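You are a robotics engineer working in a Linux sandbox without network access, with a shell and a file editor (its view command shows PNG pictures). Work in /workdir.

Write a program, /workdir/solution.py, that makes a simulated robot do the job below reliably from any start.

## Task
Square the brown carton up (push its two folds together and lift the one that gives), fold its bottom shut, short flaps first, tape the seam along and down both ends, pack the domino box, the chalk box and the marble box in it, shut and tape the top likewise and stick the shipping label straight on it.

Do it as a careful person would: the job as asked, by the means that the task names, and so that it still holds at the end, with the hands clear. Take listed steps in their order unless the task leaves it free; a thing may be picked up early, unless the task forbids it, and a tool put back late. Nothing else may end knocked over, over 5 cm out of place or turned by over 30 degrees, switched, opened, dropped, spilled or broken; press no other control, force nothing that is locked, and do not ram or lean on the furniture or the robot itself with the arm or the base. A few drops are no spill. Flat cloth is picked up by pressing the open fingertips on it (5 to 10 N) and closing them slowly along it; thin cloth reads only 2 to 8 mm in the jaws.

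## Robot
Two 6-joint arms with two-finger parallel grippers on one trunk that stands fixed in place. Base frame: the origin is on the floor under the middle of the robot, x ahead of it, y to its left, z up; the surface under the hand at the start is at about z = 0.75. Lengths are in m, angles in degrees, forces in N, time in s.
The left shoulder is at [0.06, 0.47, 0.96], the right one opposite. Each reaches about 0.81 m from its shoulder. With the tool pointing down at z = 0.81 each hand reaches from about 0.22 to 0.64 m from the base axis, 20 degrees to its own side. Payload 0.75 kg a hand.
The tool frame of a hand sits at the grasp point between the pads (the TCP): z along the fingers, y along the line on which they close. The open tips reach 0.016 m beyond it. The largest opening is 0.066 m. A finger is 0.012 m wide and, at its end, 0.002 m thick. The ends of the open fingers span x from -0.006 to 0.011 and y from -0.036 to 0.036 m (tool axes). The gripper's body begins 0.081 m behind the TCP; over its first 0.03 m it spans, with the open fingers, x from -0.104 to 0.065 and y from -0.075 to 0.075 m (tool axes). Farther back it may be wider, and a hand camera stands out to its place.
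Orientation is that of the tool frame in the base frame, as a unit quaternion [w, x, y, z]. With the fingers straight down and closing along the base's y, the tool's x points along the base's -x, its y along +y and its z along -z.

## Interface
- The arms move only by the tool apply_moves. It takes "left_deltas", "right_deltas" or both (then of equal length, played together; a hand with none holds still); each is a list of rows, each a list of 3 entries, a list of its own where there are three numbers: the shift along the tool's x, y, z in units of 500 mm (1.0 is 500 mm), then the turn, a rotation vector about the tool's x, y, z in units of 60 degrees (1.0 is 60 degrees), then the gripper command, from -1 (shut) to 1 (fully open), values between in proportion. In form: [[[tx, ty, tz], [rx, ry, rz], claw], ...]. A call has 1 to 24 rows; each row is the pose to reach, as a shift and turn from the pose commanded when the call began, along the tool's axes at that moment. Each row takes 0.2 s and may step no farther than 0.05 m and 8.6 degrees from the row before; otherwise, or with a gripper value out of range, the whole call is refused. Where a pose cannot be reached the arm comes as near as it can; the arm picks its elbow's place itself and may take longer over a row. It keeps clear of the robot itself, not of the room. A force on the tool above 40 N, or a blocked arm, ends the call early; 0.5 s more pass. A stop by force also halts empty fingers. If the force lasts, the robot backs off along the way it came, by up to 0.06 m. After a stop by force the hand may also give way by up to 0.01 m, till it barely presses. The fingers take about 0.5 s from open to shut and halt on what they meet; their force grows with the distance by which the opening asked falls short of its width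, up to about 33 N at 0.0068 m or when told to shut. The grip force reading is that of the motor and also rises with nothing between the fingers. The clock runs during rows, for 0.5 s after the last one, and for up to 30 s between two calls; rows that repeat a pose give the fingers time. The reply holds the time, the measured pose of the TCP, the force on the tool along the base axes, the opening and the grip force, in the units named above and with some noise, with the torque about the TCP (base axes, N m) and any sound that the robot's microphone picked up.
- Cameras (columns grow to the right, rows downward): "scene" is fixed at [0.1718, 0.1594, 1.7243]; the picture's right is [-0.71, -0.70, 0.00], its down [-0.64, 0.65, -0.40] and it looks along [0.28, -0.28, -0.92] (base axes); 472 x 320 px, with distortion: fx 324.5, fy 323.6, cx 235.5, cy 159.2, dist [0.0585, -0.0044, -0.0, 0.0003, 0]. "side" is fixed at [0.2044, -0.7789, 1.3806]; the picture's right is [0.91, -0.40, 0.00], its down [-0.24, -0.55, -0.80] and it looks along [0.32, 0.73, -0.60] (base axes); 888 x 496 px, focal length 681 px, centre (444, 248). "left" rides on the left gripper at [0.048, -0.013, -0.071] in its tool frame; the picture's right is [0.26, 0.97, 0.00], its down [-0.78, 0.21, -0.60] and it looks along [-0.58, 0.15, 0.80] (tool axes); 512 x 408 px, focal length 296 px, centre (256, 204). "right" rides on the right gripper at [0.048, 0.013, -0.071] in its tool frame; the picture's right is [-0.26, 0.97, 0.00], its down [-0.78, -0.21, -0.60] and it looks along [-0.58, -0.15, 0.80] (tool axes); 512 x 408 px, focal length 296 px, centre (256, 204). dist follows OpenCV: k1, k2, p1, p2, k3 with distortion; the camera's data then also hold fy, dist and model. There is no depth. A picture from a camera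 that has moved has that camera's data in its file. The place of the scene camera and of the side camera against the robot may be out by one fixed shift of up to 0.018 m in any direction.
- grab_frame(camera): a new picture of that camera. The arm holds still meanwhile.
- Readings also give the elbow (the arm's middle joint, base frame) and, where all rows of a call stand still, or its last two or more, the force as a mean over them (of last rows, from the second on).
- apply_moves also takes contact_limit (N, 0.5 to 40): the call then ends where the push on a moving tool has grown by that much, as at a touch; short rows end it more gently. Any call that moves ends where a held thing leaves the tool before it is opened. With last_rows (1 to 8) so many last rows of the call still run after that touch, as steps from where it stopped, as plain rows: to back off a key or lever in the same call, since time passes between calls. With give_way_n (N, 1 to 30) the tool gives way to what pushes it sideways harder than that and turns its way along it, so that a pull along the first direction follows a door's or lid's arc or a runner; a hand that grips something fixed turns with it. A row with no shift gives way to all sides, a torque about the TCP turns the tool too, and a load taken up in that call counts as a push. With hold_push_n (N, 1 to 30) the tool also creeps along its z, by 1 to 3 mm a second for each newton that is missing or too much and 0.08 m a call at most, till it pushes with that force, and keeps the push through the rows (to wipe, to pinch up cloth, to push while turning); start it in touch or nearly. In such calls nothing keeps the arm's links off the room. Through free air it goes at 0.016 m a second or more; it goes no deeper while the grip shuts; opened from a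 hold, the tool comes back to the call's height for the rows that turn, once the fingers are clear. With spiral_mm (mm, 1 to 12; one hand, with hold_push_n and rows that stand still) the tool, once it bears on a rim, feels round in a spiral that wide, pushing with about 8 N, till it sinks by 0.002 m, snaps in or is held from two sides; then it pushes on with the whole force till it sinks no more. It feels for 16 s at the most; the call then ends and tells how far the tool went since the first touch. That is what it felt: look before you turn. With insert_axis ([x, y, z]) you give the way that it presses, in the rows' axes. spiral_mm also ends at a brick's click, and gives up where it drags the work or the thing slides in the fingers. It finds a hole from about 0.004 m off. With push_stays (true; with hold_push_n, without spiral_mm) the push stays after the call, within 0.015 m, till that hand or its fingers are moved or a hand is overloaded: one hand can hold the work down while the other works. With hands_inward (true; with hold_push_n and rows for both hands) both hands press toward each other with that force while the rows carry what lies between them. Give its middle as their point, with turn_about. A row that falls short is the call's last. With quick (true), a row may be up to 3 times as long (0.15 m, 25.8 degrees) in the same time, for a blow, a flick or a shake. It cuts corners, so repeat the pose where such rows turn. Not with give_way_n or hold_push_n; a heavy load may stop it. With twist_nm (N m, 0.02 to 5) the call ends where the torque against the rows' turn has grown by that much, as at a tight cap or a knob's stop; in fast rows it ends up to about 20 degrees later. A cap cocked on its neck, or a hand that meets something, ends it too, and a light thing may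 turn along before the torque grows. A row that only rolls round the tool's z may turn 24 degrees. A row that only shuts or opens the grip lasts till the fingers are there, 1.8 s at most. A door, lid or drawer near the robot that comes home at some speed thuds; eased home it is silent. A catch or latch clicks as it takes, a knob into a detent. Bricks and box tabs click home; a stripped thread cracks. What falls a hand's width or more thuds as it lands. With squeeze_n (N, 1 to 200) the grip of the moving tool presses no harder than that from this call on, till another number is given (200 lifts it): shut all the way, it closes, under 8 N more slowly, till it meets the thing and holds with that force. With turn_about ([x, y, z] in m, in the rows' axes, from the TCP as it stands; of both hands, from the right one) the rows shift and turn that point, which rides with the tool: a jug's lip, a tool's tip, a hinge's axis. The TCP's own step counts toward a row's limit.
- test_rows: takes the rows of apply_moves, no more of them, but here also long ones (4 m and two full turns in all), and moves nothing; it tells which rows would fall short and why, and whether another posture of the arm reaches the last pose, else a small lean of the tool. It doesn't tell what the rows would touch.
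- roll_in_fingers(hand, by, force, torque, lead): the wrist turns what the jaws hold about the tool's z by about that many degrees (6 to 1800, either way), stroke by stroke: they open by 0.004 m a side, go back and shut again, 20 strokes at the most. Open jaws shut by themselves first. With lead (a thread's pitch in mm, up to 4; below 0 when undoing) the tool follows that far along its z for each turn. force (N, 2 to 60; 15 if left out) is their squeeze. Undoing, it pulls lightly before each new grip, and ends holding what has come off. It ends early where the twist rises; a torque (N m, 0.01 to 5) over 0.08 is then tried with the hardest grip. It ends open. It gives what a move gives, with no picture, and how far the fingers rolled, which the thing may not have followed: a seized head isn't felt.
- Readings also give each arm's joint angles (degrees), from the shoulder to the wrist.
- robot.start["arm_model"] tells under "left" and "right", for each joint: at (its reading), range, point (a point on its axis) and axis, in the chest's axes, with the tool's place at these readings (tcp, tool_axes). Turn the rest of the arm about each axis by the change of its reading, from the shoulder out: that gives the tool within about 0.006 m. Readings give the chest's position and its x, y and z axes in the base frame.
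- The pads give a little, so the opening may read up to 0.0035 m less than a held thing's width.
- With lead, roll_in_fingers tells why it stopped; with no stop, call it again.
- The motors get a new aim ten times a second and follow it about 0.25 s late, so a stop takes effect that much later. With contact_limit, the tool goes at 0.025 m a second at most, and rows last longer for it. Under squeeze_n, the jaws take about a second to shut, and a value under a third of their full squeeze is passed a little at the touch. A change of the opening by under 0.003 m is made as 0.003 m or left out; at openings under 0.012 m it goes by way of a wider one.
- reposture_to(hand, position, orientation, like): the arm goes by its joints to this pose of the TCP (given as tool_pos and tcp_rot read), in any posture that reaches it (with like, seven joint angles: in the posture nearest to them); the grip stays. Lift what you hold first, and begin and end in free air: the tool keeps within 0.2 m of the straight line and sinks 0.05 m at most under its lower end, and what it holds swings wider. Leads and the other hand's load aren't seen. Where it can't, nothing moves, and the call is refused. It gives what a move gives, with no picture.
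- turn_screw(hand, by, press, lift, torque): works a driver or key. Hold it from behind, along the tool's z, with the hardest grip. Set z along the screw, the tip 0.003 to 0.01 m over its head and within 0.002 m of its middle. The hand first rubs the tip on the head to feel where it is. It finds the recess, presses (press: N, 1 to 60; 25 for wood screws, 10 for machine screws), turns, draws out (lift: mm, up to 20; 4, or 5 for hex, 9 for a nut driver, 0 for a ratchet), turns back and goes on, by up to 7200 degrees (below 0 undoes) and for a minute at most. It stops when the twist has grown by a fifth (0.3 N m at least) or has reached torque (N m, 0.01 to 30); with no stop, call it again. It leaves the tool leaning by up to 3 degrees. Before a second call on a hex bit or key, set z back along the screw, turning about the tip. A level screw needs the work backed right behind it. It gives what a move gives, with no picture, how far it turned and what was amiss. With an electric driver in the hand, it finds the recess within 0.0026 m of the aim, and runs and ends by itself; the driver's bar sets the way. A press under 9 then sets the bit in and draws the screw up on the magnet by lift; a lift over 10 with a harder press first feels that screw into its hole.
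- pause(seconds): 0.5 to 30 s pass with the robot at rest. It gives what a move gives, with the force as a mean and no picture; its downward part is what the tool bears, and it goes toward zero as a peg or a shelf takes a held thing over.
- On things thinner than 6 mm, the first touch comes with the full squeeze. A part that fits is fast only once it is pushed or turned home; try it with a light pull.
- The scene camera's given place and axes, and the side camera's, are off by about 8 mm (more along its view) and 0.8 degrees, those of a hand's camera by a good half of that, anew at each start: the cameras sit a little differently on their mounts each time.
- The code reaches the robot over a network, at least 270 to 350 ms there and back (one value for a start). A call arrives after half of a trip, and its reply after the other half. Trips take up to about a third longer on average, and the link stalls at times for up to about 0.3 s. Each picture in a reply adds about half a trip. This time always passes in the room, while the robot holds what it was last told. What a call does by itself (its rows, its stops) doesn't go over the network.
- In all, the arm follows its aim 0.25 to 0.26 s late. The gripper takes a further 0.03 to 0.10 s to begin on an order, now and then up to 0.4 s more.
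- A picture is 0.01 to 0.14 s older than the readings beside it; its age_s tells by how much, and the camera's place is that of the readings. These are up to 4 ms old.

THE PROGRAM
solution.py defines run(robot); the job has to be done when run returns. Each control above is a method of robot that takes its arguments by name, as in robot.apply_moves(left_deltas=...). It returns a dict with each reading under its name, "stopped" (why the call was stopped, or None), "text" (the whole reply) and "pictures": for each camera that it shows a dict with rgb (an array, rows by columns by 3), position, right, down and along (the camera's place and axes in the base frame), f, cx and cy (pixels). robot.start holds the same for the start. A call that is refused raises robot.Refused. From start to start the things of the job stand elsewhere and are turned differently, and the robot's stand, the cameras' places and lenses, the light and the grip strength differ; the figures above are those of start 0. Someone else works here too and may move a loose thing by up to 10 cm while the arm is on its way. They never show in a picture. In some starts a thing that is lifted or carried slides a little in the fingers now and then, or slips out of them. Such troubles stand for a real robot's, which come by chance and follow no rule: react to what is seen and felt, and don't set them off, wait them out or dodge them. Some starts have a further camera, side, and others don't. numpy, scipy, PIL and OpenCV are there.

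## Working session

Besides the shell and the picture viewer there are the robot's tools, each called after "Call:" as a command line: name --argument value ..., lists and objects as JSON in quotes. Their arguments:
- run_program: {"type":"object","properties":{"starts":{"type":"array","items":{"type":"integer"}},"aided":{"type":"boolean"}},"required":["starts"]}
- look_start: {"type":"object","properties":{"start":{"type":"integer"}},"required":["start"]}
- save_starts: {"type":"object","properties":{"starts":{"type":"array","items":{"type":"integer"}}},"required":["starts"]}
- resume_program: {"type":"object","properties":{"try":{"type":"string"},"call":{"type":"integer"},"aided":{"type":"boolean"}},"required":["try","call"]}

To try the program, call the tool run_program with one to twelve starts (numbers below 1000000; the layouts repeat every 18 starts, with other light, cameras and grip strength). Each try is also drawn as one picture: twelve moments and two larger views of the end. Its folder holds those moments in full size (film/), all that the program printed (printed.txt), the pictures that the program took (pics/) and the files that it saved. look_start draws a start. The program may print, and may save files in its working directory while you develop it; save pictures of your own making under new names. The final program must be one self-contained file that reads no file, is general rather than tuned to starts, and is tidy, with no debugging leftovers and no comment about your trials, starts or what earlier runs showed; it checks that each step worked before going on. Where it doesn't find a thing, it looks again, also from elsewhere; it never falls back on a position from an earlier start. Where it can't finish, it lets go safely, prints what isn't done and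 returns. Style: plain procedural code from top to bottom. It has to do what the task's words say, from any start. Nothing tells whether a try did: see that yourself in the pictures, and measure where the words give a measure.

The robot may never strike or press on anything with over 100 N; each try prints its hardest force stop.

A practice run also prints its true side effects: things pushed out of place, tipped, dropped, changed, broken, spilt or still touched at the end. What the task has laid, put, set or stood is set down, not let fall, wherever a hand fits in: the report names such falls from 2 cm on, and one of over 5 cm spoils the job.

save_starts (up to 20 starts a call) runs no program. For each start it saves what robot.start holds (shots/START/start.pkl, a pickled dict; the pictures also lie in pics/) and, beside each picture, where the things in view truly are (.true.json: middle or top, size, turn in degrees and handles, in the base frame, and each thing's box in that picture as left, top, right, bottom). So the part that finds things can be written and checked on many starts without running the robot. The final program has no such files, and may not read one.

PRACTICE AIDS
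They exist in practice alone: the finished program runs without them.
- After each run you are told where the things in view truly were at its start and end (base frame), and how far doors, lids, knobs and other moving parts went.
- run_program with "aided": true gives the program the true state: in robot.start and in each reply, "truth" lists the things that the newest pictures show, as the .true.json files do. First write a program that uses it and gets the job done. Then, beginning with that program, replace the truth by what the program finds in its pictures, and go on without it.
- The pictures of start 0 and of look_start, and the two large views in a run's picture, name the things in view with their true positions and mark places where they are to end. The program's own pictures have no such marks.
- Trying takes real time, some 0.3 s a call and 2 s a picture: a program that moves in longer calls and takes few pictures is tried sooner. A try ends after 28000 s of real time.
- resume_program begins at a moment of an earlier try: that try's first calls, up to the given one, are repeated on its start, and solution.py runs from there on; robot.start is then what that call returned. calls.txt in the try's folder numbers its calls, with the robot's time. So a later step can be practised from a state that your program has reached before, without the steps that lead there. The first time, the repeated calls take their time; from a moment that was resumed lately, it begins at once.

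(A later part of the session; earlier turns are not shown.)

Call:
run_program --starts '[8,10,11,12]' --aided true

```text
start 8: the program ran to its end; ended at 781 s after 341 calls; force stops 0; side effects: none; picture: runs/095_start8/film.png
truly, at the start (base frame, m): domino box middle [0.37, 0.245, 0.773], turned -92.0 degrees; brown carton inside top [0.444, -0.028, 0.828], turned -107.0 degrees; chalk box middle [0.46, 0.221, 0.77], turned -85.0 degrees; marble box middle [0.464, 0.331, 0.778], turned -81.0 degrees; shipping label middle [0.585, 0.247, 0.831], turned -89.0 degrees; brown carton back bottom flap middle [0.357, -0.158, 0.761], turned to 0.0 degrees (shut 90.0, open 0.0); brown carton front bottom flap middle [0.401, -0.015, 0.752], turned to 0.0 degrees (shut 90.0, open 0.0); brown carton right bottom flap middle [0.351, -0.193, 0.754], turned to -0.0 degrees (shut 90.0, open 0.0); brown carton left bottom flap middle [0.415, 0.018, 0.758], turned to 0.0 degrees (shut 90.0, open 0.0); brown carton back wall middle [0.442, -0.184, 0.761], turned to 178.0 degrees (shut 90.0, open 0.0); brown carton right wall middle [0.432, -0.218, 0.754], turned to 2.0 degrees (shut 90.0, open 0.0); brown carton left wall middle [0.497, -0.007, 0.758], turned to 2.0 degrees (shut 90.0, open 0.0); black packing board middle [0.485, 0.281, 0.753], turned -89.0 degrees; brown carton back top flap middle [0.527, -0.21, 0.761], turned to 0.0 degrees (shut 90.0, open 0.0); brown carton front top flap middle [0.571, -0.067, 0.752], turned to 0.0 degrees (shut 90.0, open 0.0); brown carton right top flap middle [0.513, -0.243, 0.754], turned to -0.0 degrees (shut 90.0, open 0.0)
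truly, at the end (base frame, m): brown carton middle [0.403, -0.313, 0.802], turned -177.0 degrees; domino box middle [0.367, -0.237, 0.774], turned -176.0 degrees; brown carton inside top [0.398, -0.237, 0.758], turned -177.0 degrees; chalk box middle [0.315, -0.076, 0.764], turned -165.0 degrees; marble box middle [0.464, 0.331, 0.778], turned -81.0 degrees; shipping label middle [0.585, 0.247, 0.831], turned -89.0 degrees; brown carton right top flap middle [0.286, -0.244, 0.887], turned to 1.3 degrees (shut 90.0, open 0.0); brown carton front top flap middle [0.404, -0.333, 0.886], turned to -31.8 degrees (shut 90.0, open 0.0); brown carton right wall middle [0.285, -0.243, 0.802], turned to 88.8 degrees (shut 90.0, open 0.0); brown carton back top flap middle [0.389, -0.141, 0.886], turned to -29.7 degrees (shut 90.0, open 0.0); brown carton right bottom flap middle [0.323, -0.241, 0.756], turned to 89.9 degrees (shut 90.0, open 0.0); brown carton left top flap middle [0.508, -0.23, 0.887], turned to 0.0 degrees (shut 90.0, open 0.0); brown carton front bottom flap middle [0.4, -0.275, 0.752], turned to 90.2 degrees (shut 90.0, open 0.0); brown carton back wall middle [0.39, -0.16, 0.802], turned to 91.2 degrees (shut 90.0, open 0.0); red tape gun middle [0.474, -0.44, 0.785], turned 7.0 degrees; brown carton back bottom flap middle [0.393, -0.198, 0.752], turned to 90.2 degrees (shut 90.0, open 0.0)
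truly, parts that move: brown carton back bottom flap turns from 90 (shut) to 0 (open) degrees: 0 at the start, -1.5 to 90.3 on the way, 90.2 at the end; brown carton front bottom flap turns from 90 (shut) to 0 (open) degrees: 0 at the start, -1.5 to 90.3 on the way, 90.2 at the end; brown carton right bottom flap turns from 90 (shut) to 0 (open) degrees: -0 at the start, -0 to 102.6 on the way, 89.9 at the end; brown carton left bottom flap turns from 90 (shut) to 0 (open) degrees: 0 at the start, 0 to 100.8 on the way, 89.9 at the end; brown carton back wall turns from 90 (shut) to 0 (open) degrees: 178 at the start, 45 to 178 on the way, 91.2 at the end; brown carton right wall turns from 90 (shut) to 0 (open) degrees: 2 at the start, 2 to 135 on the way, 88.8 at the end; brown carton left wall turns from 90 (shut) to 0 (open) degrees: 2 at the start, 2 to 135 on the way, 88.8 at the end; brown carton back top flap turns from 90 (shut) to 0 (open) degrees: 0 at the start, -61.8 to 1.7 on the way, -29.7 at the end
FAILED Failed('the right arm has no room or no reach') [('fill', 2219), ('pack', 2088), ('stow', 2062), ('pick_box', 2013), ('reach_for', 1171), ('choose', 649)] 337
Not done: packing the boxes; shutting and taping the top; sticking the label on. Reason: the right arm has no room or no reach.

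start 10: the program ran to its end; ended at 1566 s after 709 calls; force stops 0; side effects: none; picture: runs/095_start10/film.png
truly, at the start (base frame, m): brown carton middle [0.449, -0.08, 0.752], turned -108.0 degrees; domino box middle [0.368, 0.176, 0.773], turned -87.0 degrees; brown carton inside top [0.406, -0.067, 0.828], turned -108.0 degrees; chalk box middle [0.46, 0.16, 0.77], turned -80.0 degrees; marble box middle [0.454, 0.27, 0.778], turned -76.0 degrees; shipping label middle [0.582, 0.197, 0.831], turned -84.0 degrees; brown carton back bottom flap middle [0.319, -0.196, 0.761], turned to 0.0 degrees (shut 90.0, open 0.0); brown carton front bottom flap middle [0.364, -0.053, 0.752], turned to 0.0 degrees (shut 90.0, open 0.0); brown carton left bottom flap middle [0.378, -0.021, 0.758], turned to 0.0 degrees (shut 90.0, open 0.0); brown carton back wall middle [0.403, -0.223, 0.761], turned to 178.0 degrees (shut 90.0, open 0.0); brown carton left wall middle [0.459, -0.047, 0.758], turned to 2.0 degrees (shut 90.0, open 0.0); black packing board middle [0.479, 0.222, 0.753], turned -84.0 degrees; brown carton back top flap middle [0.488, -0.25, 0.761], turned to 0.0 degrees (shut 90.0, open 0.0); brown carton front top flap middle [0.533, -0.107, 0.752], turned to 0.0 degrees (shut 90.0, open 0.0); brown carton left top flap middle [0.54, -0.072, 0.758], turned to 0.0 degrees (shut 90.0, open 0.0); label feeder middle [0.607, 0.2, 0.793], turned -84.0 degrees
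truly, at the end (base frame, m): brown carton middle [0.424, -0.099, 0.802], turned -26.0 degrees; domino box middle [0.362, -0.154, 0.774], turned -26.0 degrees; brown carton inside top [0.391, -0.168, 0.758], turned -26.0 degrees; chalk box middle [0.362, -0.153, 0.805], turned 153.0 degrees; marble box middle [0.46, -0.204, 0.78], turned 63.0 degrees; shipping label middle [0.401, -0.14, 0.855], turned -115.0 degrees; brown carton back top flap middle [0.372, -0.202, 0.853], turned to 90.2 degrees (shut 90.0, open 0.0); brown carton back wall middle [0.355, -0.236, 0.802], turned to 89.3 degrees (shut 90.0, open 0.0); brown carton left top flap middle [0.323, -0.136, 0.849], turned to 89.9 degrees (shut 90.0, open 0.0); brown carton right top flap middle [0.456, -0.199, 0.849], turned to 89.9 degrees (shut 90.0, open 0.0); brown carton front top flap middle [0.407, -0.133, 0.853], turned to 90.2 degrees (shut 90.0, open 0.0); brown carton back bottom flap middle [0.372, -0.202, 0.752], turned to 90.0 degrees (shut 90.0, open 0.0); brown carton left wall middle [0.289, -0.119, 0.802], turned to 90.7 degrees (shut 90.0, open 0.0); brown carton right wall middle [0.49, -0.217, 0.802], turned to 90.7 degrees (shut 90.0, open 0.0); red tape gun middle [0.493, -0.489, 0.785], turned 16.0 degrees; brown carton left bottom flap middle [0.323, -0.136, 0.755], turned to 89.7 degrees (shut 90.0, open 0.0)
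truly, parts that move: brown carton back bottom flap turns from 90 (shut) to 0 (open) degrees: 0 at the start, -1.7 to 90.3 on the way, 90 at the end; brown carton front bottom flap turns from 90 (shut) to 0 (open) degrees: 0 at the start, 0 to 90.3 on the way, 90 at the end; brown carton left bottom flap turns from 90 (shut) to 0 (open) degrees: 0 at the start, 0 to 102.2 on the way, 89.7 at the end; brown carton back wall turns from 90 (shut) to 0 (open) degrees: 178 at the start, 45 to 178 on the way, 89.3 at the end; brown carton left wall turns from 90 (shut) to 0 (open) degrees: 2 at the start, 2 to 135 on the way, 90.7 at the end; brown carton back top flap turns from 90 (shut) to 0 (open) degrees: 0 at the start, -65.6 to 90.3 on the way, 90.2 at the end; brown carton front top flap turns from 90 (shut) to 0 (open) degrees: 0 at the start, -55.5 to 90.3 on the way, 90.2 at the end; brown carton left top flap turns from 90 (shut) to 0 (open) degrees: 0 at the start, 0 to 100.6 on the way, 89.9 at the end
The carton is packed, taped and labelled.

start 11: the program ran to its end; ended at 1096 s after 475 calls; force stops 0; side effects: none; picture: runs/095_start11/film.png
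truly, at the start (base frame, m): brown carton middle [0.412, -0.141, 0.752], turned -81.0 degrees; domino box middle [0.375, 0.087, 0.773], turned -93.0 degrees; brown carton inside top [0.368, -0.148, 0.828], turned -81.0 degrees; chalk box middle [0.465, 0.061, 0.77], turned -86.0 degrees; marble box middle [0.471, 0.171, 0.778], turned -82.0 degrees; shipping label middle [0.59, 0.086, 0.831], turned -90.0 degrees; black packing board middle [0.49, 0.121, 0.753], turned -90.0 degrees; brown carton left wall middle [0.406, -0.107, 0.758], turned to 2.0 degrees (shut 90.0, open 0.0); brown carton left bottom flap middle [0.322, -0.12, 0.758], turned to 0.0 degrees (shut 90.0, open 0.0); brown carton front bottom flap middle [0.324, -0.155, 0.752], turned to 0.0 degrees (shut 90.0, open 0.0); brown carton left top flap middle [0.49, -0.094, 0.758], turned to 0.0 degrees (shut 90.0, open 0.0); label feeder middle [0.616, 0.086, 0.793], turned -90.0 degrees; brown carton back bottom flap middle [0.347, -0.303, 0.761], turned to 0.0 degrees (shut 90.0, open 0.0); brown carton front top flap middle [0.499, -0.128, 0.752], turned to 0.0 degrees (shut 90.0, open 0.0); brown carton back wall middle [0.435, -0.289, 0.761], turned to 178.0 degrees (shut 90.0, open 0.0); brown carton right bottom flap middle [0.356, -0.337, 0.754], turned to -0.0 degrees (shut 90.0, open 0.0)
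truly, at the end (base frame, m): brown carton middle [0.373, -0.236, 0.876], turned -21.0 degrees; domino box middle [0.375, 0.087, 0.773], turned -93.0 degrees; brown carton inside top [0.4, -0.164, 0.921], turned -21.0 degrees; chalk box middle [0.465, 0.061, 0.77], turned -86.0 degrees; marble box middle [0.471, 0.171, 0.778], turned -82.0 degrees; shipping label middle [0.59, 0.086, 0.831], turned -90.0 degrees; brown carton front bottom flap middle [0.387, -0.2, 0.927], turned to 90.3 degrees (shut 90.0, open 0.0); brown carton left bottom flap middle [0.333, -0.14, 0.923], turned to 90.0 degrees (shut 90.0, open 0.0); brown carton front top flap middle [0.373, -0.236, 0.788], turned to 0.3 degrees (shut 90.0, open 0.0); brown carton right bottom flap middle [0.471, -0.19, 0.923], turned to 90.0 degrees (shut 90.0, open 0.0); brown carton left wall middle [0.298, -0.125, 0.876], turned to 88.3 degrees (shut 90.0, open 0.0); brown carton back bottom flap middle [0.418, -0.13, 0.927], turned to 90.3 degrees (shut 90.0, open 0.0); brown carton right wall middle [0.507, -0.204, 0.876], turned to 88.3 degrees (shut 90.0, open 0.0); brown carton left top flap middle [0.298, -0.125, 0.792], turned to 0.0 degrees (shut 90.0, open 0.0); brown carton back wall middle [0.431, -0.094, 0.876], turned to 91.7 degrees (shut 90.0, open 0.0); brown carton right top flap middle [0.507, -0.205, 0.792], turned to -0.0 degrees (shut 90.0, open 0.0)
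truly, parts that move: brown carton left wall turns from 90 (shut) to 0 (open) degrees: 2 at the start, 2 to 135 on the way, 88.3 at the end; brown carton left bottom flap turns from 90 (shut) to 0 (open) degrees: 0 at the start, 0 to 104.1 on the way, 90 at the end; brown carton front bottom flap turns from 90 (shut) to 0 (open) degrees: 0 at the start, -1.5 to 90.3 on the way, 90.3 at the end; brown carton left top flap turns from 90 (shut) to 0 (open) degrees: 0 at the start, 0 to 0 on the way, 0 at the end; brown carton back bottom flap turns from 90 (shut) to 0 (open) degrees: 0 at the start, -2 to 90.3 on the way, 90.3 at the end; brown carton front top flap turns from 90 (shut) to 0 (open) degrees: 0 at the start, -0.1 to 4.9 on the way, 0.3 at the end; brown carton back wall turns from 90 (shut) to 0 (open) degrees: 178 at the start, 45 to 178 on the way, 91.7 at the end; brown carton right bottom flap turns from 90 (shut) to 0 (open) degrees: -0 at the start, -0 to 105.8 on the way, 90 at the end
FAILED Failed('the tape does not lie along all of the seam') [('close_bottom', 2214), ('close_end', 1939), ('tape_seam', 1932)] 473
Not done: shutting and taping the bottom; packing the boxes; shutting and taping the top; sticking the label on. Reason: the tape does not lie along all of the seam.

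start 12: the program ran to its end; ended at 1115 s after 491 calls; force stops 0; side effects: none; picture: runs/095_start12/film.png
truly, at the start (base frame, m): brown carton middle [0.424, -0.092, 0.752], turned -88.0 degrees; domino box middle [0.375, 0.133, 0.773], turned -85.0 degrees; brown carton inside top [0.38, -0.093, 0.828], turned -88.0 degrees; chalk box middle [0.468, 0.121, 0.77], turned -78.0 degrees; marble box middle [0.457, 0.231, 0.778], turned -74.0 degrees; shipping label middle [0.588, 0.164, 0.831], turned -82.0 degrees; brown carton left bottom flap middle [0.338, -0.06, 0.758], turned to 0.0 degrees (shut 90.0, open 0.0); brown carton front bottom flap middle [0.336, -0.095, 0.752], turned to 0.0 degrees (shut 90.0, open 0.0); brown carton left wall middle [0.423, -0.057, 0.758], turned to 2.0 degrees (shut 90.0, open 0.0); brown carton back bottom flap middle [0.342, -0.245, 0.761], turned to 0.0 degrees (shut 90.0, open 0.0); brown carton back wall middle [0.43, -0.241, 0.761], turned to 178.0 degrees (shut 90.0, open 0.0); black packing board middle [0.484, 0.184, 0.753], turned -82.0 degrees; brown carton right bottom flap middle [0.347, -0.28, 0.754], turned to -0.0 degrees (shut 90.0, open 0.0); brown carton left top flap middle [0.508, -0.053, 0.758], turned to 0.0 degrees (shut 90.0, open 0.0); brown carton front top flap middle [0.513, -0.088, 0.752], turned to 0.0 degrees (shut 90.0, open 0.0); brown carton right wall middle [0.432, -0.277, 0.754], turned to 2.0 degrees (shut 90.0, open 0.0)
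truly, at the end (base frame, m): brown carton middle [0.367, -0.237, 0.876], turned -20.0 degrees; domino box middle [0.375, 0.133, 0.773], turned -85.0 degrees; brown carton inside top [0.393, -0.165, 0.921], turned -20.0 degrees; chalk box middle [0.468, 0.121, 0.77], turned -78.0 degrees; marble box middle [0.457, 0.231, 0.778], turned -74.0 degrees; shipping label middle [0.588, 0.164, 0.831], turned -82.0 degrees; brown carton front bottom flap middle [0.38, -0.201, 0.927], turned to 90.3 degrees (shut 90.0, open 0.0); brown carton left bottom flap middle [0.325, -0.141, 0.923], turned to 90.0 degrees (shut 90.0, open 0.0); brown carton right bottom flap middle [0.464, -0.189, 0.923], turned to 90.0 degrees (shut 90.0, open 0.0); brown carton front top flap middle [0.367, -0.237, 0.788], turned to 0.3 degrees (shut 90.0, open 0.0); brown carton left wall middle [0.29, -0.127, 0.876], turned to 88.8 degrees (shut 90.0, open 0.0); brown carton back bottom flap middle [0.409, -0.129, 0.927], turned to 90.3 degrees (shut 90.0, open 0.0); brown carton right wall middle [0.5, -0.203, 0.876], turned to 88.8 degrees (shut 90.0, open 0.0); brown carton left top flap middle [0.29, -0.127, 0.792], turned to 0.0 degrees (shut 90.0, open 0.0); brown carton back wall middle [0.422, -0.093, 0.876], turned to 91.2 degrees (shut 90.0, open 0.0); brown carton right top flap middle [0.5, -0.203, 0.792], turned to -0.0 degrees (shut 90.0, open 0.0)
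truly, parts that move: brown carton left bottom flap turns from 90 (shut) to 0 (open) degrees: 0 at the start, 0 to 101.4 on the way, 90 at the end; brown carton front bottom flap turns from 90 (shut) to 0 (open) degrees: 0 at the start, -1.5 to 90.3 on the way, 90.3 at the end; brown carton left wall turns from 90 (shut) to 0 (open) degrees: 2 at the start, 2 to 135 on the way, 88.8 at the end; brown carton back bottom flap turns from 90 (shut) to 0 (open) degrees: 0 at the start, -2 to 90.3 on the way, 90.3 at the end; brown carton back wall turns from 90 (shut) to 0 (open) degrees: 178 at the start, 45 to 178 on the way, 91.2 at the end; brown carton right bottom flap turns from 90 (shut) to 0 (open) degrees: -0 at the start, -0 to 104 on the way, 90 at the end; brown carton left top flap turns from 90 (shut) to 0 (open) degrees: 0 at the start, 0 to 0 on the way, 0 at the end; brown carton front top flap turns from 90 (shut) to 0 (open) degrees: 0 at the start, -1.1 to 5.6 on the way, 0.3 at the end
FAILED Failed('the tape does not lie along all of the seam') [('close_bottom', 2214), ('close_end', 1939), ('tape_seam', 1932)] 489
Not done: shutting and taping the bottom; packing the boxes; shutting and taping the top; sticking the label on. Reason: the tape does not lie along all of the seam.
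```

```bash
cd /workdir; cat > dev/lg.sh <<'EOF'
#!/bin/bash
# lg.sh RUN [pattern] [width]: short log
grep -E "${2:-.}" /workdir/runs/$1/log.txt | sed -E 's/ (babo|fbo|lbo|rbo)=(89|90|91)//g; s/up\[[^]]*\] //; s/ +/ /g; s/\[ /[/g; s/heard: //g' | cut -c1-${3:-150}
EOF
for r in 11 12 10; do echo == $r; bash dev/lg.sh 095_start$r 'gun|tape'; python - <<EOF
import pickle
a,b=pickle.load(open('/workdir/runs/095_start$r/state_take_gun1.pkl','rb')); print('squeeze',a['right']['squeeze'])
EOF
done
```

```text
== 11
190 take_gun [388 -158 874] [-24 0 0 91 90 90 90 90] C[388 -157 876] y-23.8 th88
193 see_gun [186.6 34.5 -23.5] piv -5.0 G piv-5 inp-0 tool[186 35 -22] carton[-151 11 132]
196 roll_tape [-126. 34.] 5.6 rip G piv-4 inp-8 tool[191 9 -19] carton[-127 3 26]
200 see_gun [190.9 34.5 -20. ] piv -3.5 G piv-3 inp-1 tool[190 33 -17] carton[-128 9 81]
202 start_tape True G piv-3 inp-0 tool[190 34 -15] carton[-103 7 80]
204 roll_tape [-25. 64.] 8.7 rip, rip G piv-4 inp0 tool[188 36 -18] carton[-27 0 65]
212 roll_tape [112. 64.] 8.7 rip, rip, riprip G piv-3 inp-2 tool[190 29 -18] carton[110 -2 64]
221 roll_tape [126. -6.] False G piv-11 inp-1 tool[182 31 -41] carton[100 -19 66]
233 put_gun_back [388 -158 874] [-24 0 0 91 90 90 90 90] C[402 -165 876] y-20.6 th88
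242 tape_shown [0, 8, 81]
245 tape_shown [59, 60, 59]
245 tape_shown [62, 63, 63, 63, 64, 64, 63, 46, 46, 48, 48, 48, 48, 49, 48, 47, 47, 50, 54, 55, 56]
245 taped False
265 take_gun [402 -167 878] [-21 0 0 91 90 90 90 90] C[402 -165 876] y-20.7 th88
268 see_gun [182.7 34.5 -25.4] piv -6.6 G piv-6 inp1 tool[182 37 -22] carton[-150 9 140]
271 roll_tape [-126. 34.] 5.6 rip G piv-6 inp-7 tool[187 13 -23] carton[-126 -2 30]
275 see_gun [186.8 34.5 -21.9] piv -5.2 G piv-5 inp-0 tool[186 35 -21] carton[-127 5 86]
277 start_tape True G piv-5 inp0 tool[186 36 -21] carton[-102 0 83]
279 roll_tape [-25. 64.] 8.7 rip, rip G piv-5 inp0 tool[185 37 -20] carton[-26 -4 65]
287 roll_tape [112. 64.] 8.7 rip, rip, riprip G piv-5 inp0 tool[186 36 -21] carton[124 -8 53]
292 roll_tape [126. -6.] 5.6 rip G piv-7 inp-6 tool[185 13 -26] carton[87 -2 64]
309 put_gun_back [402 -167 878] [-21 0 0 91 90 90 90 90] C[402 -165 876] y-20.6 th88
318 tape_shown [2, 7, 79]
321 tape_shown [59, 59, 59]
321 tape_shown [62, 62, 62, 63, 63, 63, 63, 45, 46, 47, 48, 49, 49, 49, 49, 50, 52, 56, 56, 56, 59]
321 taped False
341 take_gun [402 -168 878] [-21 0 0 91 90 90 90 90] C[402 -166 876] y-20.6 th88
344 see_gun [186.4 34.5 -26. ] piv -6.3 G piv-6 inp0 tool[186 36 -24] carton[-148 1 133]
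347 roll_tape [-126. 34.] 5.6 rip G piv-6 inp-7 tool[190 11 -22] carton[-126 -5 31]
351 see_gun [190.2 34.5 -22.9] piv -5.1 G piv-5 inp0 tool[189 36 -21] carton[-125 0 85]
353 start_tape True G piv-5 inp0 tool[189 36 -21] carton[-103 -3 84]
355 roll_tape [-25. 64.] 8.7 rip, rip G piv-5 inp0 tool[188 36 -22] carton[-27 -10 65]
363 roll_tape [112. 64.] 8.7 rip, rip, riprip G piv-5 inp-0 tool[189 34 -23] carton[123 -14 54]
368 roll_tape [126. -6.] 5.6 rip G piv-6 inp-7 tool[189 12 -26] carton[86 -5 66]
385 put_gun_back [402 -168 878] [-21 0 0 91 90 90 90 90] C[402 -165 876] y-20.7 th88
394 tape_shown [0, 5, 74]
397 tape_shown [60, 61, 63]
397 tape_shown [62, 63, 62, 63, 63, 64, 63, 47, 48, 49, 51, 51, 51, 51, 51, 49, 52, 55, 55, 56, 57]
397 taped False
417 take_gun [402 -168 878] [-21 0 0 91 90 90 90 90] C[402 -165 876] y-20.6 th88
420 see_gun [185.8 34.5 -25.2] piv -6.4 G piv-7 inp0 tool[185 37 -24] carton[-148 11 133]
423 roll_tape [-126. 34.] 5.6 rip G piv-5 inp-7 tool[190 11 -20] carton[-125 5 32]
427 see_gun [190. 34.5 -20.8] piv -4.8 G piv-5 inp0 tool[190 36 -18] carton[-127 12 84]
429 start_tape True G piv-5 inp-0 tool[189 34 -20] carton[-105 5 84]
431 roll_tape [-25. 64.] 8.7 rip, rip G piv-5 inp0 tool[188 36 -20] carton[-25 -2 65]
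439 roll_tape [112. 64.] 8.7 rip, rip, riprip G piv-5 inp-0 tool[189 34 -20] carton[123 -5 53]
444 roll_tape [126. -6.] 5.6 rip G piv-7 inp-6 tool[188 15 -26] carton[88 0 65]
461 put_gun_back [402 -168 878] [-21 0 0 91 90 90 90 90] C[402 -165 876] y-20.6 th88
470 tape_shown [1, 17, 75]
473 tape_shown [59, 60, 62]
473 tape_shown [63, 62, 63, 62, 63, 63, 63, 46, 48, 49, 50, 50, 51, 51, 51, 50, 54, 55, 56, 57, 58]
473 taped False
squeeze 32.8
== 12
188 take_gun [388 -164 877] [-23 0 0 95 90 90 90 90] C[384 -157 876] y-23.0 th89 bat=2
191 see_gun [185.1 34.5 -22.1] piv -5.4 G piv-6 inp0 tool[185 38 -18] carton[-155 10 138]
194 roll_tape [-126. 34.] 5.6 rip G piv-5 inp-5 tool[189 21 -15] carton[-125 1 33]
198 see_gun [188.3 34.5 -18.5] piv -4.1 G piv-4 inp-1 tool[189 35 -13] carton[-135 6 85]
200 start_tape True G piv-4 inp-1 tool[186 36 -14] carton[-109 0 84]
202 roll_tape [-25. 64.] 8.7 rip, rip G piv-4 inp-1 tool[186 35 -15] carton[-35 -4 65]
210 roll_tape [112. 64.] 8.7 rip, rip, riprip G piv-4 inp-2 tool[185 32 -15] carton[107 -5 65]
215 roll_tape [126. -6.] 5.6 rip G piv-5 inp-7 tool[185 12 -20] carton[82 -2 65]
232 put_gun_back [388 -164 877] [-23 0 0 95 90 90 90 90] C[383 -158 876] y-23.0 th89
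242 tape_shown [-1, -1, -1]
245 tape_shown [68, 62, 63]
245 tape_shown [64, 62, 62, 61, 63, 63, 62, 48, 49, 49, 50, 50, 51, 50, 50, 49, 51, 54, 55, 55, 58]
245 taped False
262 still_there gun
274 take_gun [390 -163 877] [-24 0 0 95 90 90 90 90] C[384 -156 876] y-22.9 th89 bat=3
277 see_gun [184.3 34.5 -20. ] piv -5.4 G piv-6 inp-0 tool[184 37 -15] carton[-156 13 138]
280 roll_tape [-126. 34.] 5.6 rip G piv-5 inp-5 tool[188 22 -15] carton[-125 -1 33]
284 see_gun [186.4 34.5 -17.8] piv -4.6 G piv-5 inp-1 tool[187 36 -14] carton[-134 3 86]
286 start_tape True G piv-4 inp-0 tool[186 36 -13] carton[-110 3 84]
288 roll_tape [-25. 64.] 8.7 rip, rip G piv-4 inp-1 tool[184 35 -14] carton[-36 -3 65]
296 roll_tape [112. 64.] 8.7 rip, rip, riprip G piv-4 inp-2 tool[184 32 -15] carton[104 -4 64]
305 roll_tape [126. -6.] 8.1 rip G piv-7 inp-1 tool[179 31 -22] carton[91 -3 64]
322 put_gun_back [390 -163 877] [-24 0 0 95 90 90 90 90] C[395 -166 876] y-19.8 th89
332 tape_shown [0, 0, 0]
335 tape_shown [67, 65, 60]
335 tape_shown [59, 60, 61, 63, 62, 61, 62, 49, 49, 50, 50, 51, 50, 51, 50, 50, 50, 47, 51, 53, 54]
335 taped False
355 take_gun [402 -171 878] [-20 0 0 95 90 90 90 90] C[395 -164 876] y-19.9 th89
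358 see_gun [183.2 34.5 -20.3] piv -5.6 G piv-6 inp-1 tool[183 36 -17] carton[-158 7 136]
361 roll_tape [-126. 34.] 5.6 rip, rip G piv-6 inp-5 tool[187 21 -15] carton[-126 -7 35]
365 see_gun [186. 34.5 -19.5] piv -5.1 G piv-5 inp-1 tool[186 35 -15] carton[-137 -4 86]
367 start_tape True G piv-5 inp-1 tool[185 35 -14] carton[-111 -4 85]
369 roll_tape [-25. 64.] 8.7 rip, rip G piv-4 inp-4 tool[186 26 -13] carton[-45 -6 65]
377 roll_tape [112. 64.] 8.7 rip, rip, riprip G piv-4 inp-2 tool[185 31 -13] carton[102 -5 64]
382 roll_tape [126. -6.] 5.6 rip G piv-8 inp-7 tool[183 12 -27] carton[79 -12 64]
399 put_gun_back [402 -171 878] [-20 0 0 95 90 90 90 90] C[395 -165 876] y-19.8 th89
409 tape_shown [1, 0, 0]
412 tape_shown [65, 64, 65]
412 tape_shown [60, 61, 60, 60, 62, 62, 61, 47, 49, 49, 50, 50, 51, 50, 50, 50, 50, 51, 52, 53, 55]
412 taped False
432 take_gun [401 -171 878] [-20 0 0 95 90 90 90 90] C[395 -163 876] y-19.9 th89
435 see_gun [184.4 34.5 -20.9] piv -6.1 G piv-6 inp-0 tool[184 37 -15] carton[-158 18 138]
438 roll_tape [-126. 34.] 5.6 rip, rip G piv-6 inp-5 tool[189 20 -15] carton[-125 4 33]
442 see_gun [187.6 34.5 -17.6] piv -4.9 G piv-5 inp-1 tool[187 36 -12] carton[-134 10 86]
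444 start_tape True G piv-5 inp-0 tool[186 38 -13] carton[-108 5 84]
446 roll_tape [-25. 64.] 8.7 rip, rip G piv-5 inp-1 tool[185 35 -14] carton[-35 1 65]
454 roll_tape [112. 64.] 8.7 rip, rip, riprip G piv-5 inp-2 tool[184 31 -14] carton[104 2 65]
459 roll_tape [126. -6.] 5.6 rip G piv-5 inp-6 tool[185 14 -14] carton[80 8 64]
476 put_gun_back [401 -171 878] [-20 0 0 95 90 90 90 90] C[395 -165 876] y-19.8 th89
486 tape_shown [0, 0, -1]
489 tape_shown [66, 64, 62]
489 tape_shown [61, 61, 61, 62, 62, 61, 62, 48, 48, 48, 50, 50, 50, 50, 50, 50, 49, 50, 53, 52, 53]
489 taped False
squeeze 33.1
== 10
207 take_gun [401 -160 878] [-23 0 0 90 90 90 90 90] C[398 -159 876] y-23.0 th91
210 see_gun [183.9 34.5 -24.5] piv -6.3 G piv-7 inp0 tool[189 34 -29] carton[-155 6 131]
213 roll_tape [-126. 34.] 5.6 rip G piv-5 inp-8 tool[195 6 -22] carton[-125 1 28]
217 see_gun [188.7 34.5 -12.7] piv -3.2 G piv-5 inp-0 tool[195 32 -22] carton[-134 5 79]
219 start_tape True G piv-5 inp-0 tool[193 33 -22] carton[-110 -8 79]
221 roll_tape [-25. 64.] 8.7 rip, rip G piv-4 inp-0 tool[192 34 -22] carton[-35 -11 65]
229 roll_tape [112. 64.] 8.7 rip, rip, riprip G piv-3 inp-2 tool[191 29 -20] carton[103 -10 65]
234 roll_tape [126. -6.] 5.6 rip G piv-4 inp11 tool[177 72 -22] carton[126 -7 -4]
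248 put_gun_back [401 -160 878] [-23 0 0 90 90 90 90 90] C[398 -159 876] y-23.1 th91
257 tape_shown [77, 77, 77]
260 tape_shown [65, 60, 59]
260 tape_shown [57, 58, 59, 60, 60, 60, 60, 61, 48, 49, 51, 51, 51, 51, 51, 51, 50, 49, 48, 51, 54]
260 taped True
517 take_gun [394 -168 805] [-26 0 0 91 90 90 90 90] C[390 -168 802] y-26.0 th91 bat=90 ft=90 lt=90 rt=90
520 see_gun [183.5 34.5 -26.2] piv -6.8 G piv-8 inp-0 tool[190 33 -30] carton[-156 7 128]
523 roll_tape [-126. 34.] 5.6 snap, rip G piv-7 inp-8 tool[195 6 -28] carton[-126 -2 27]
527 see_gun [190.6 34.5 -25.6] piv -5.7 G piv-5 inp-1 tool[195 32 -24] carton[-133 6 80]
529 start_tape True G piv-5 inp-0 tool[193 35 -23] carton[-107 5 82]
531 roll_tape [-25. 64.] 8.7 rip, rip G piv-5 inp-0 tool[191 35 -24] carton[-32 1 65]
539 roll_tape [112. 64.] 8.7 rip, rip, riprip G piv-5 inp-0 tool[189 35 -26] carton[122 -5 53]
544 roll_tape [126. -6.] 5.6 rip G piv-6 inp-6 tool[186 15 -30] carton[82 -2 63]
561 put_gun_back [394 -168 805] [-26 0 0 91 90 90 90 90] C[390 -168 802] y-26.1 th91 bat=90 ft=90 rt=90
570 tape_shown [1, 2, 1]
573 tape_shown [67, 67, 68]
573 tape_shown [59, 60, 59, 61, 61, 61, 61, 60, 60, 59, 58, 57, 56, 55, 55, 54, 50, 50, 51, 53, 55]
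573 taped False
589 still_there gun
601 take_gun [395 -168 805] [-26 0 0 91 90 90 90 90] C[390 -168 802] y-26.0 th91 bat=90 ft=90 lt=90
604 see_gun [186.6 34.5 -24.8] piv -6.2 G piv-6 inp0 tool[191 35 -23] carton[-155 13 130]
607 roll_tape [-126. 34.] 5.6 snap, rip G piv-6 inp-9 tool[197 3 -23] carton[-126 2 29]
611 see_gun [191.9 34.5 -20.5] piv -4.6 G piv-5 inp-0 tool[195 34 -21] carton[-135 8 83]
613 start_tape True G piv-4 inp-0 tool[195 35 -18] carton[-109 6 82]
615 roll_tape [-25. 64.] 8.7 rip, rip G piv-5 inp-0 tool[192 36 -22] carton[-30 -3 65]
623 roll_tape [112. 64.] 8.7 rip, rip, riprip G piv-4 inp-1 tool[191 33 -21] carton[111 -2 63]
628 roll_tape [126. -6.] 5.6 rip, snap, rip G piv-3 inp14 tool[180 81 -20] carton[127 2 -12]
642 put_gun_back [395 -168 805] [-26 0 0 91 90 90 90 90] C[390 -168 802] y-26.0 th91 bat=90 ft=90 lt=90
651 tape_shown [73, 73, 75]
654 tape_shown [69, 68, 70]
654 tape_shown [59, 60, 60, 61, 60, 61, 60, 60, 59, 59, 58, 57, 57, 56, 55, 54, 54, 49, 51, 53, 55]
654 taped True
squeeze 30.2
```

```bash
cd /workdir && wc -l src/*.py
```

```text
   377 src/a_base.py
   166 src/b_calib.py
   180 src/c_room.py
   202 src/d_vision.py
    98 src/e_things.py
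   153 src/f_look.py
   230 src/g_square.py
   139 src/h_turn.py
   162 src/i_fold.py
   232 src/j_tape.py
   154 src/k_pack.py
   114 src/l_label.py
    21 src/y_job.py
    29 src/z_run.py
  2257 total
```

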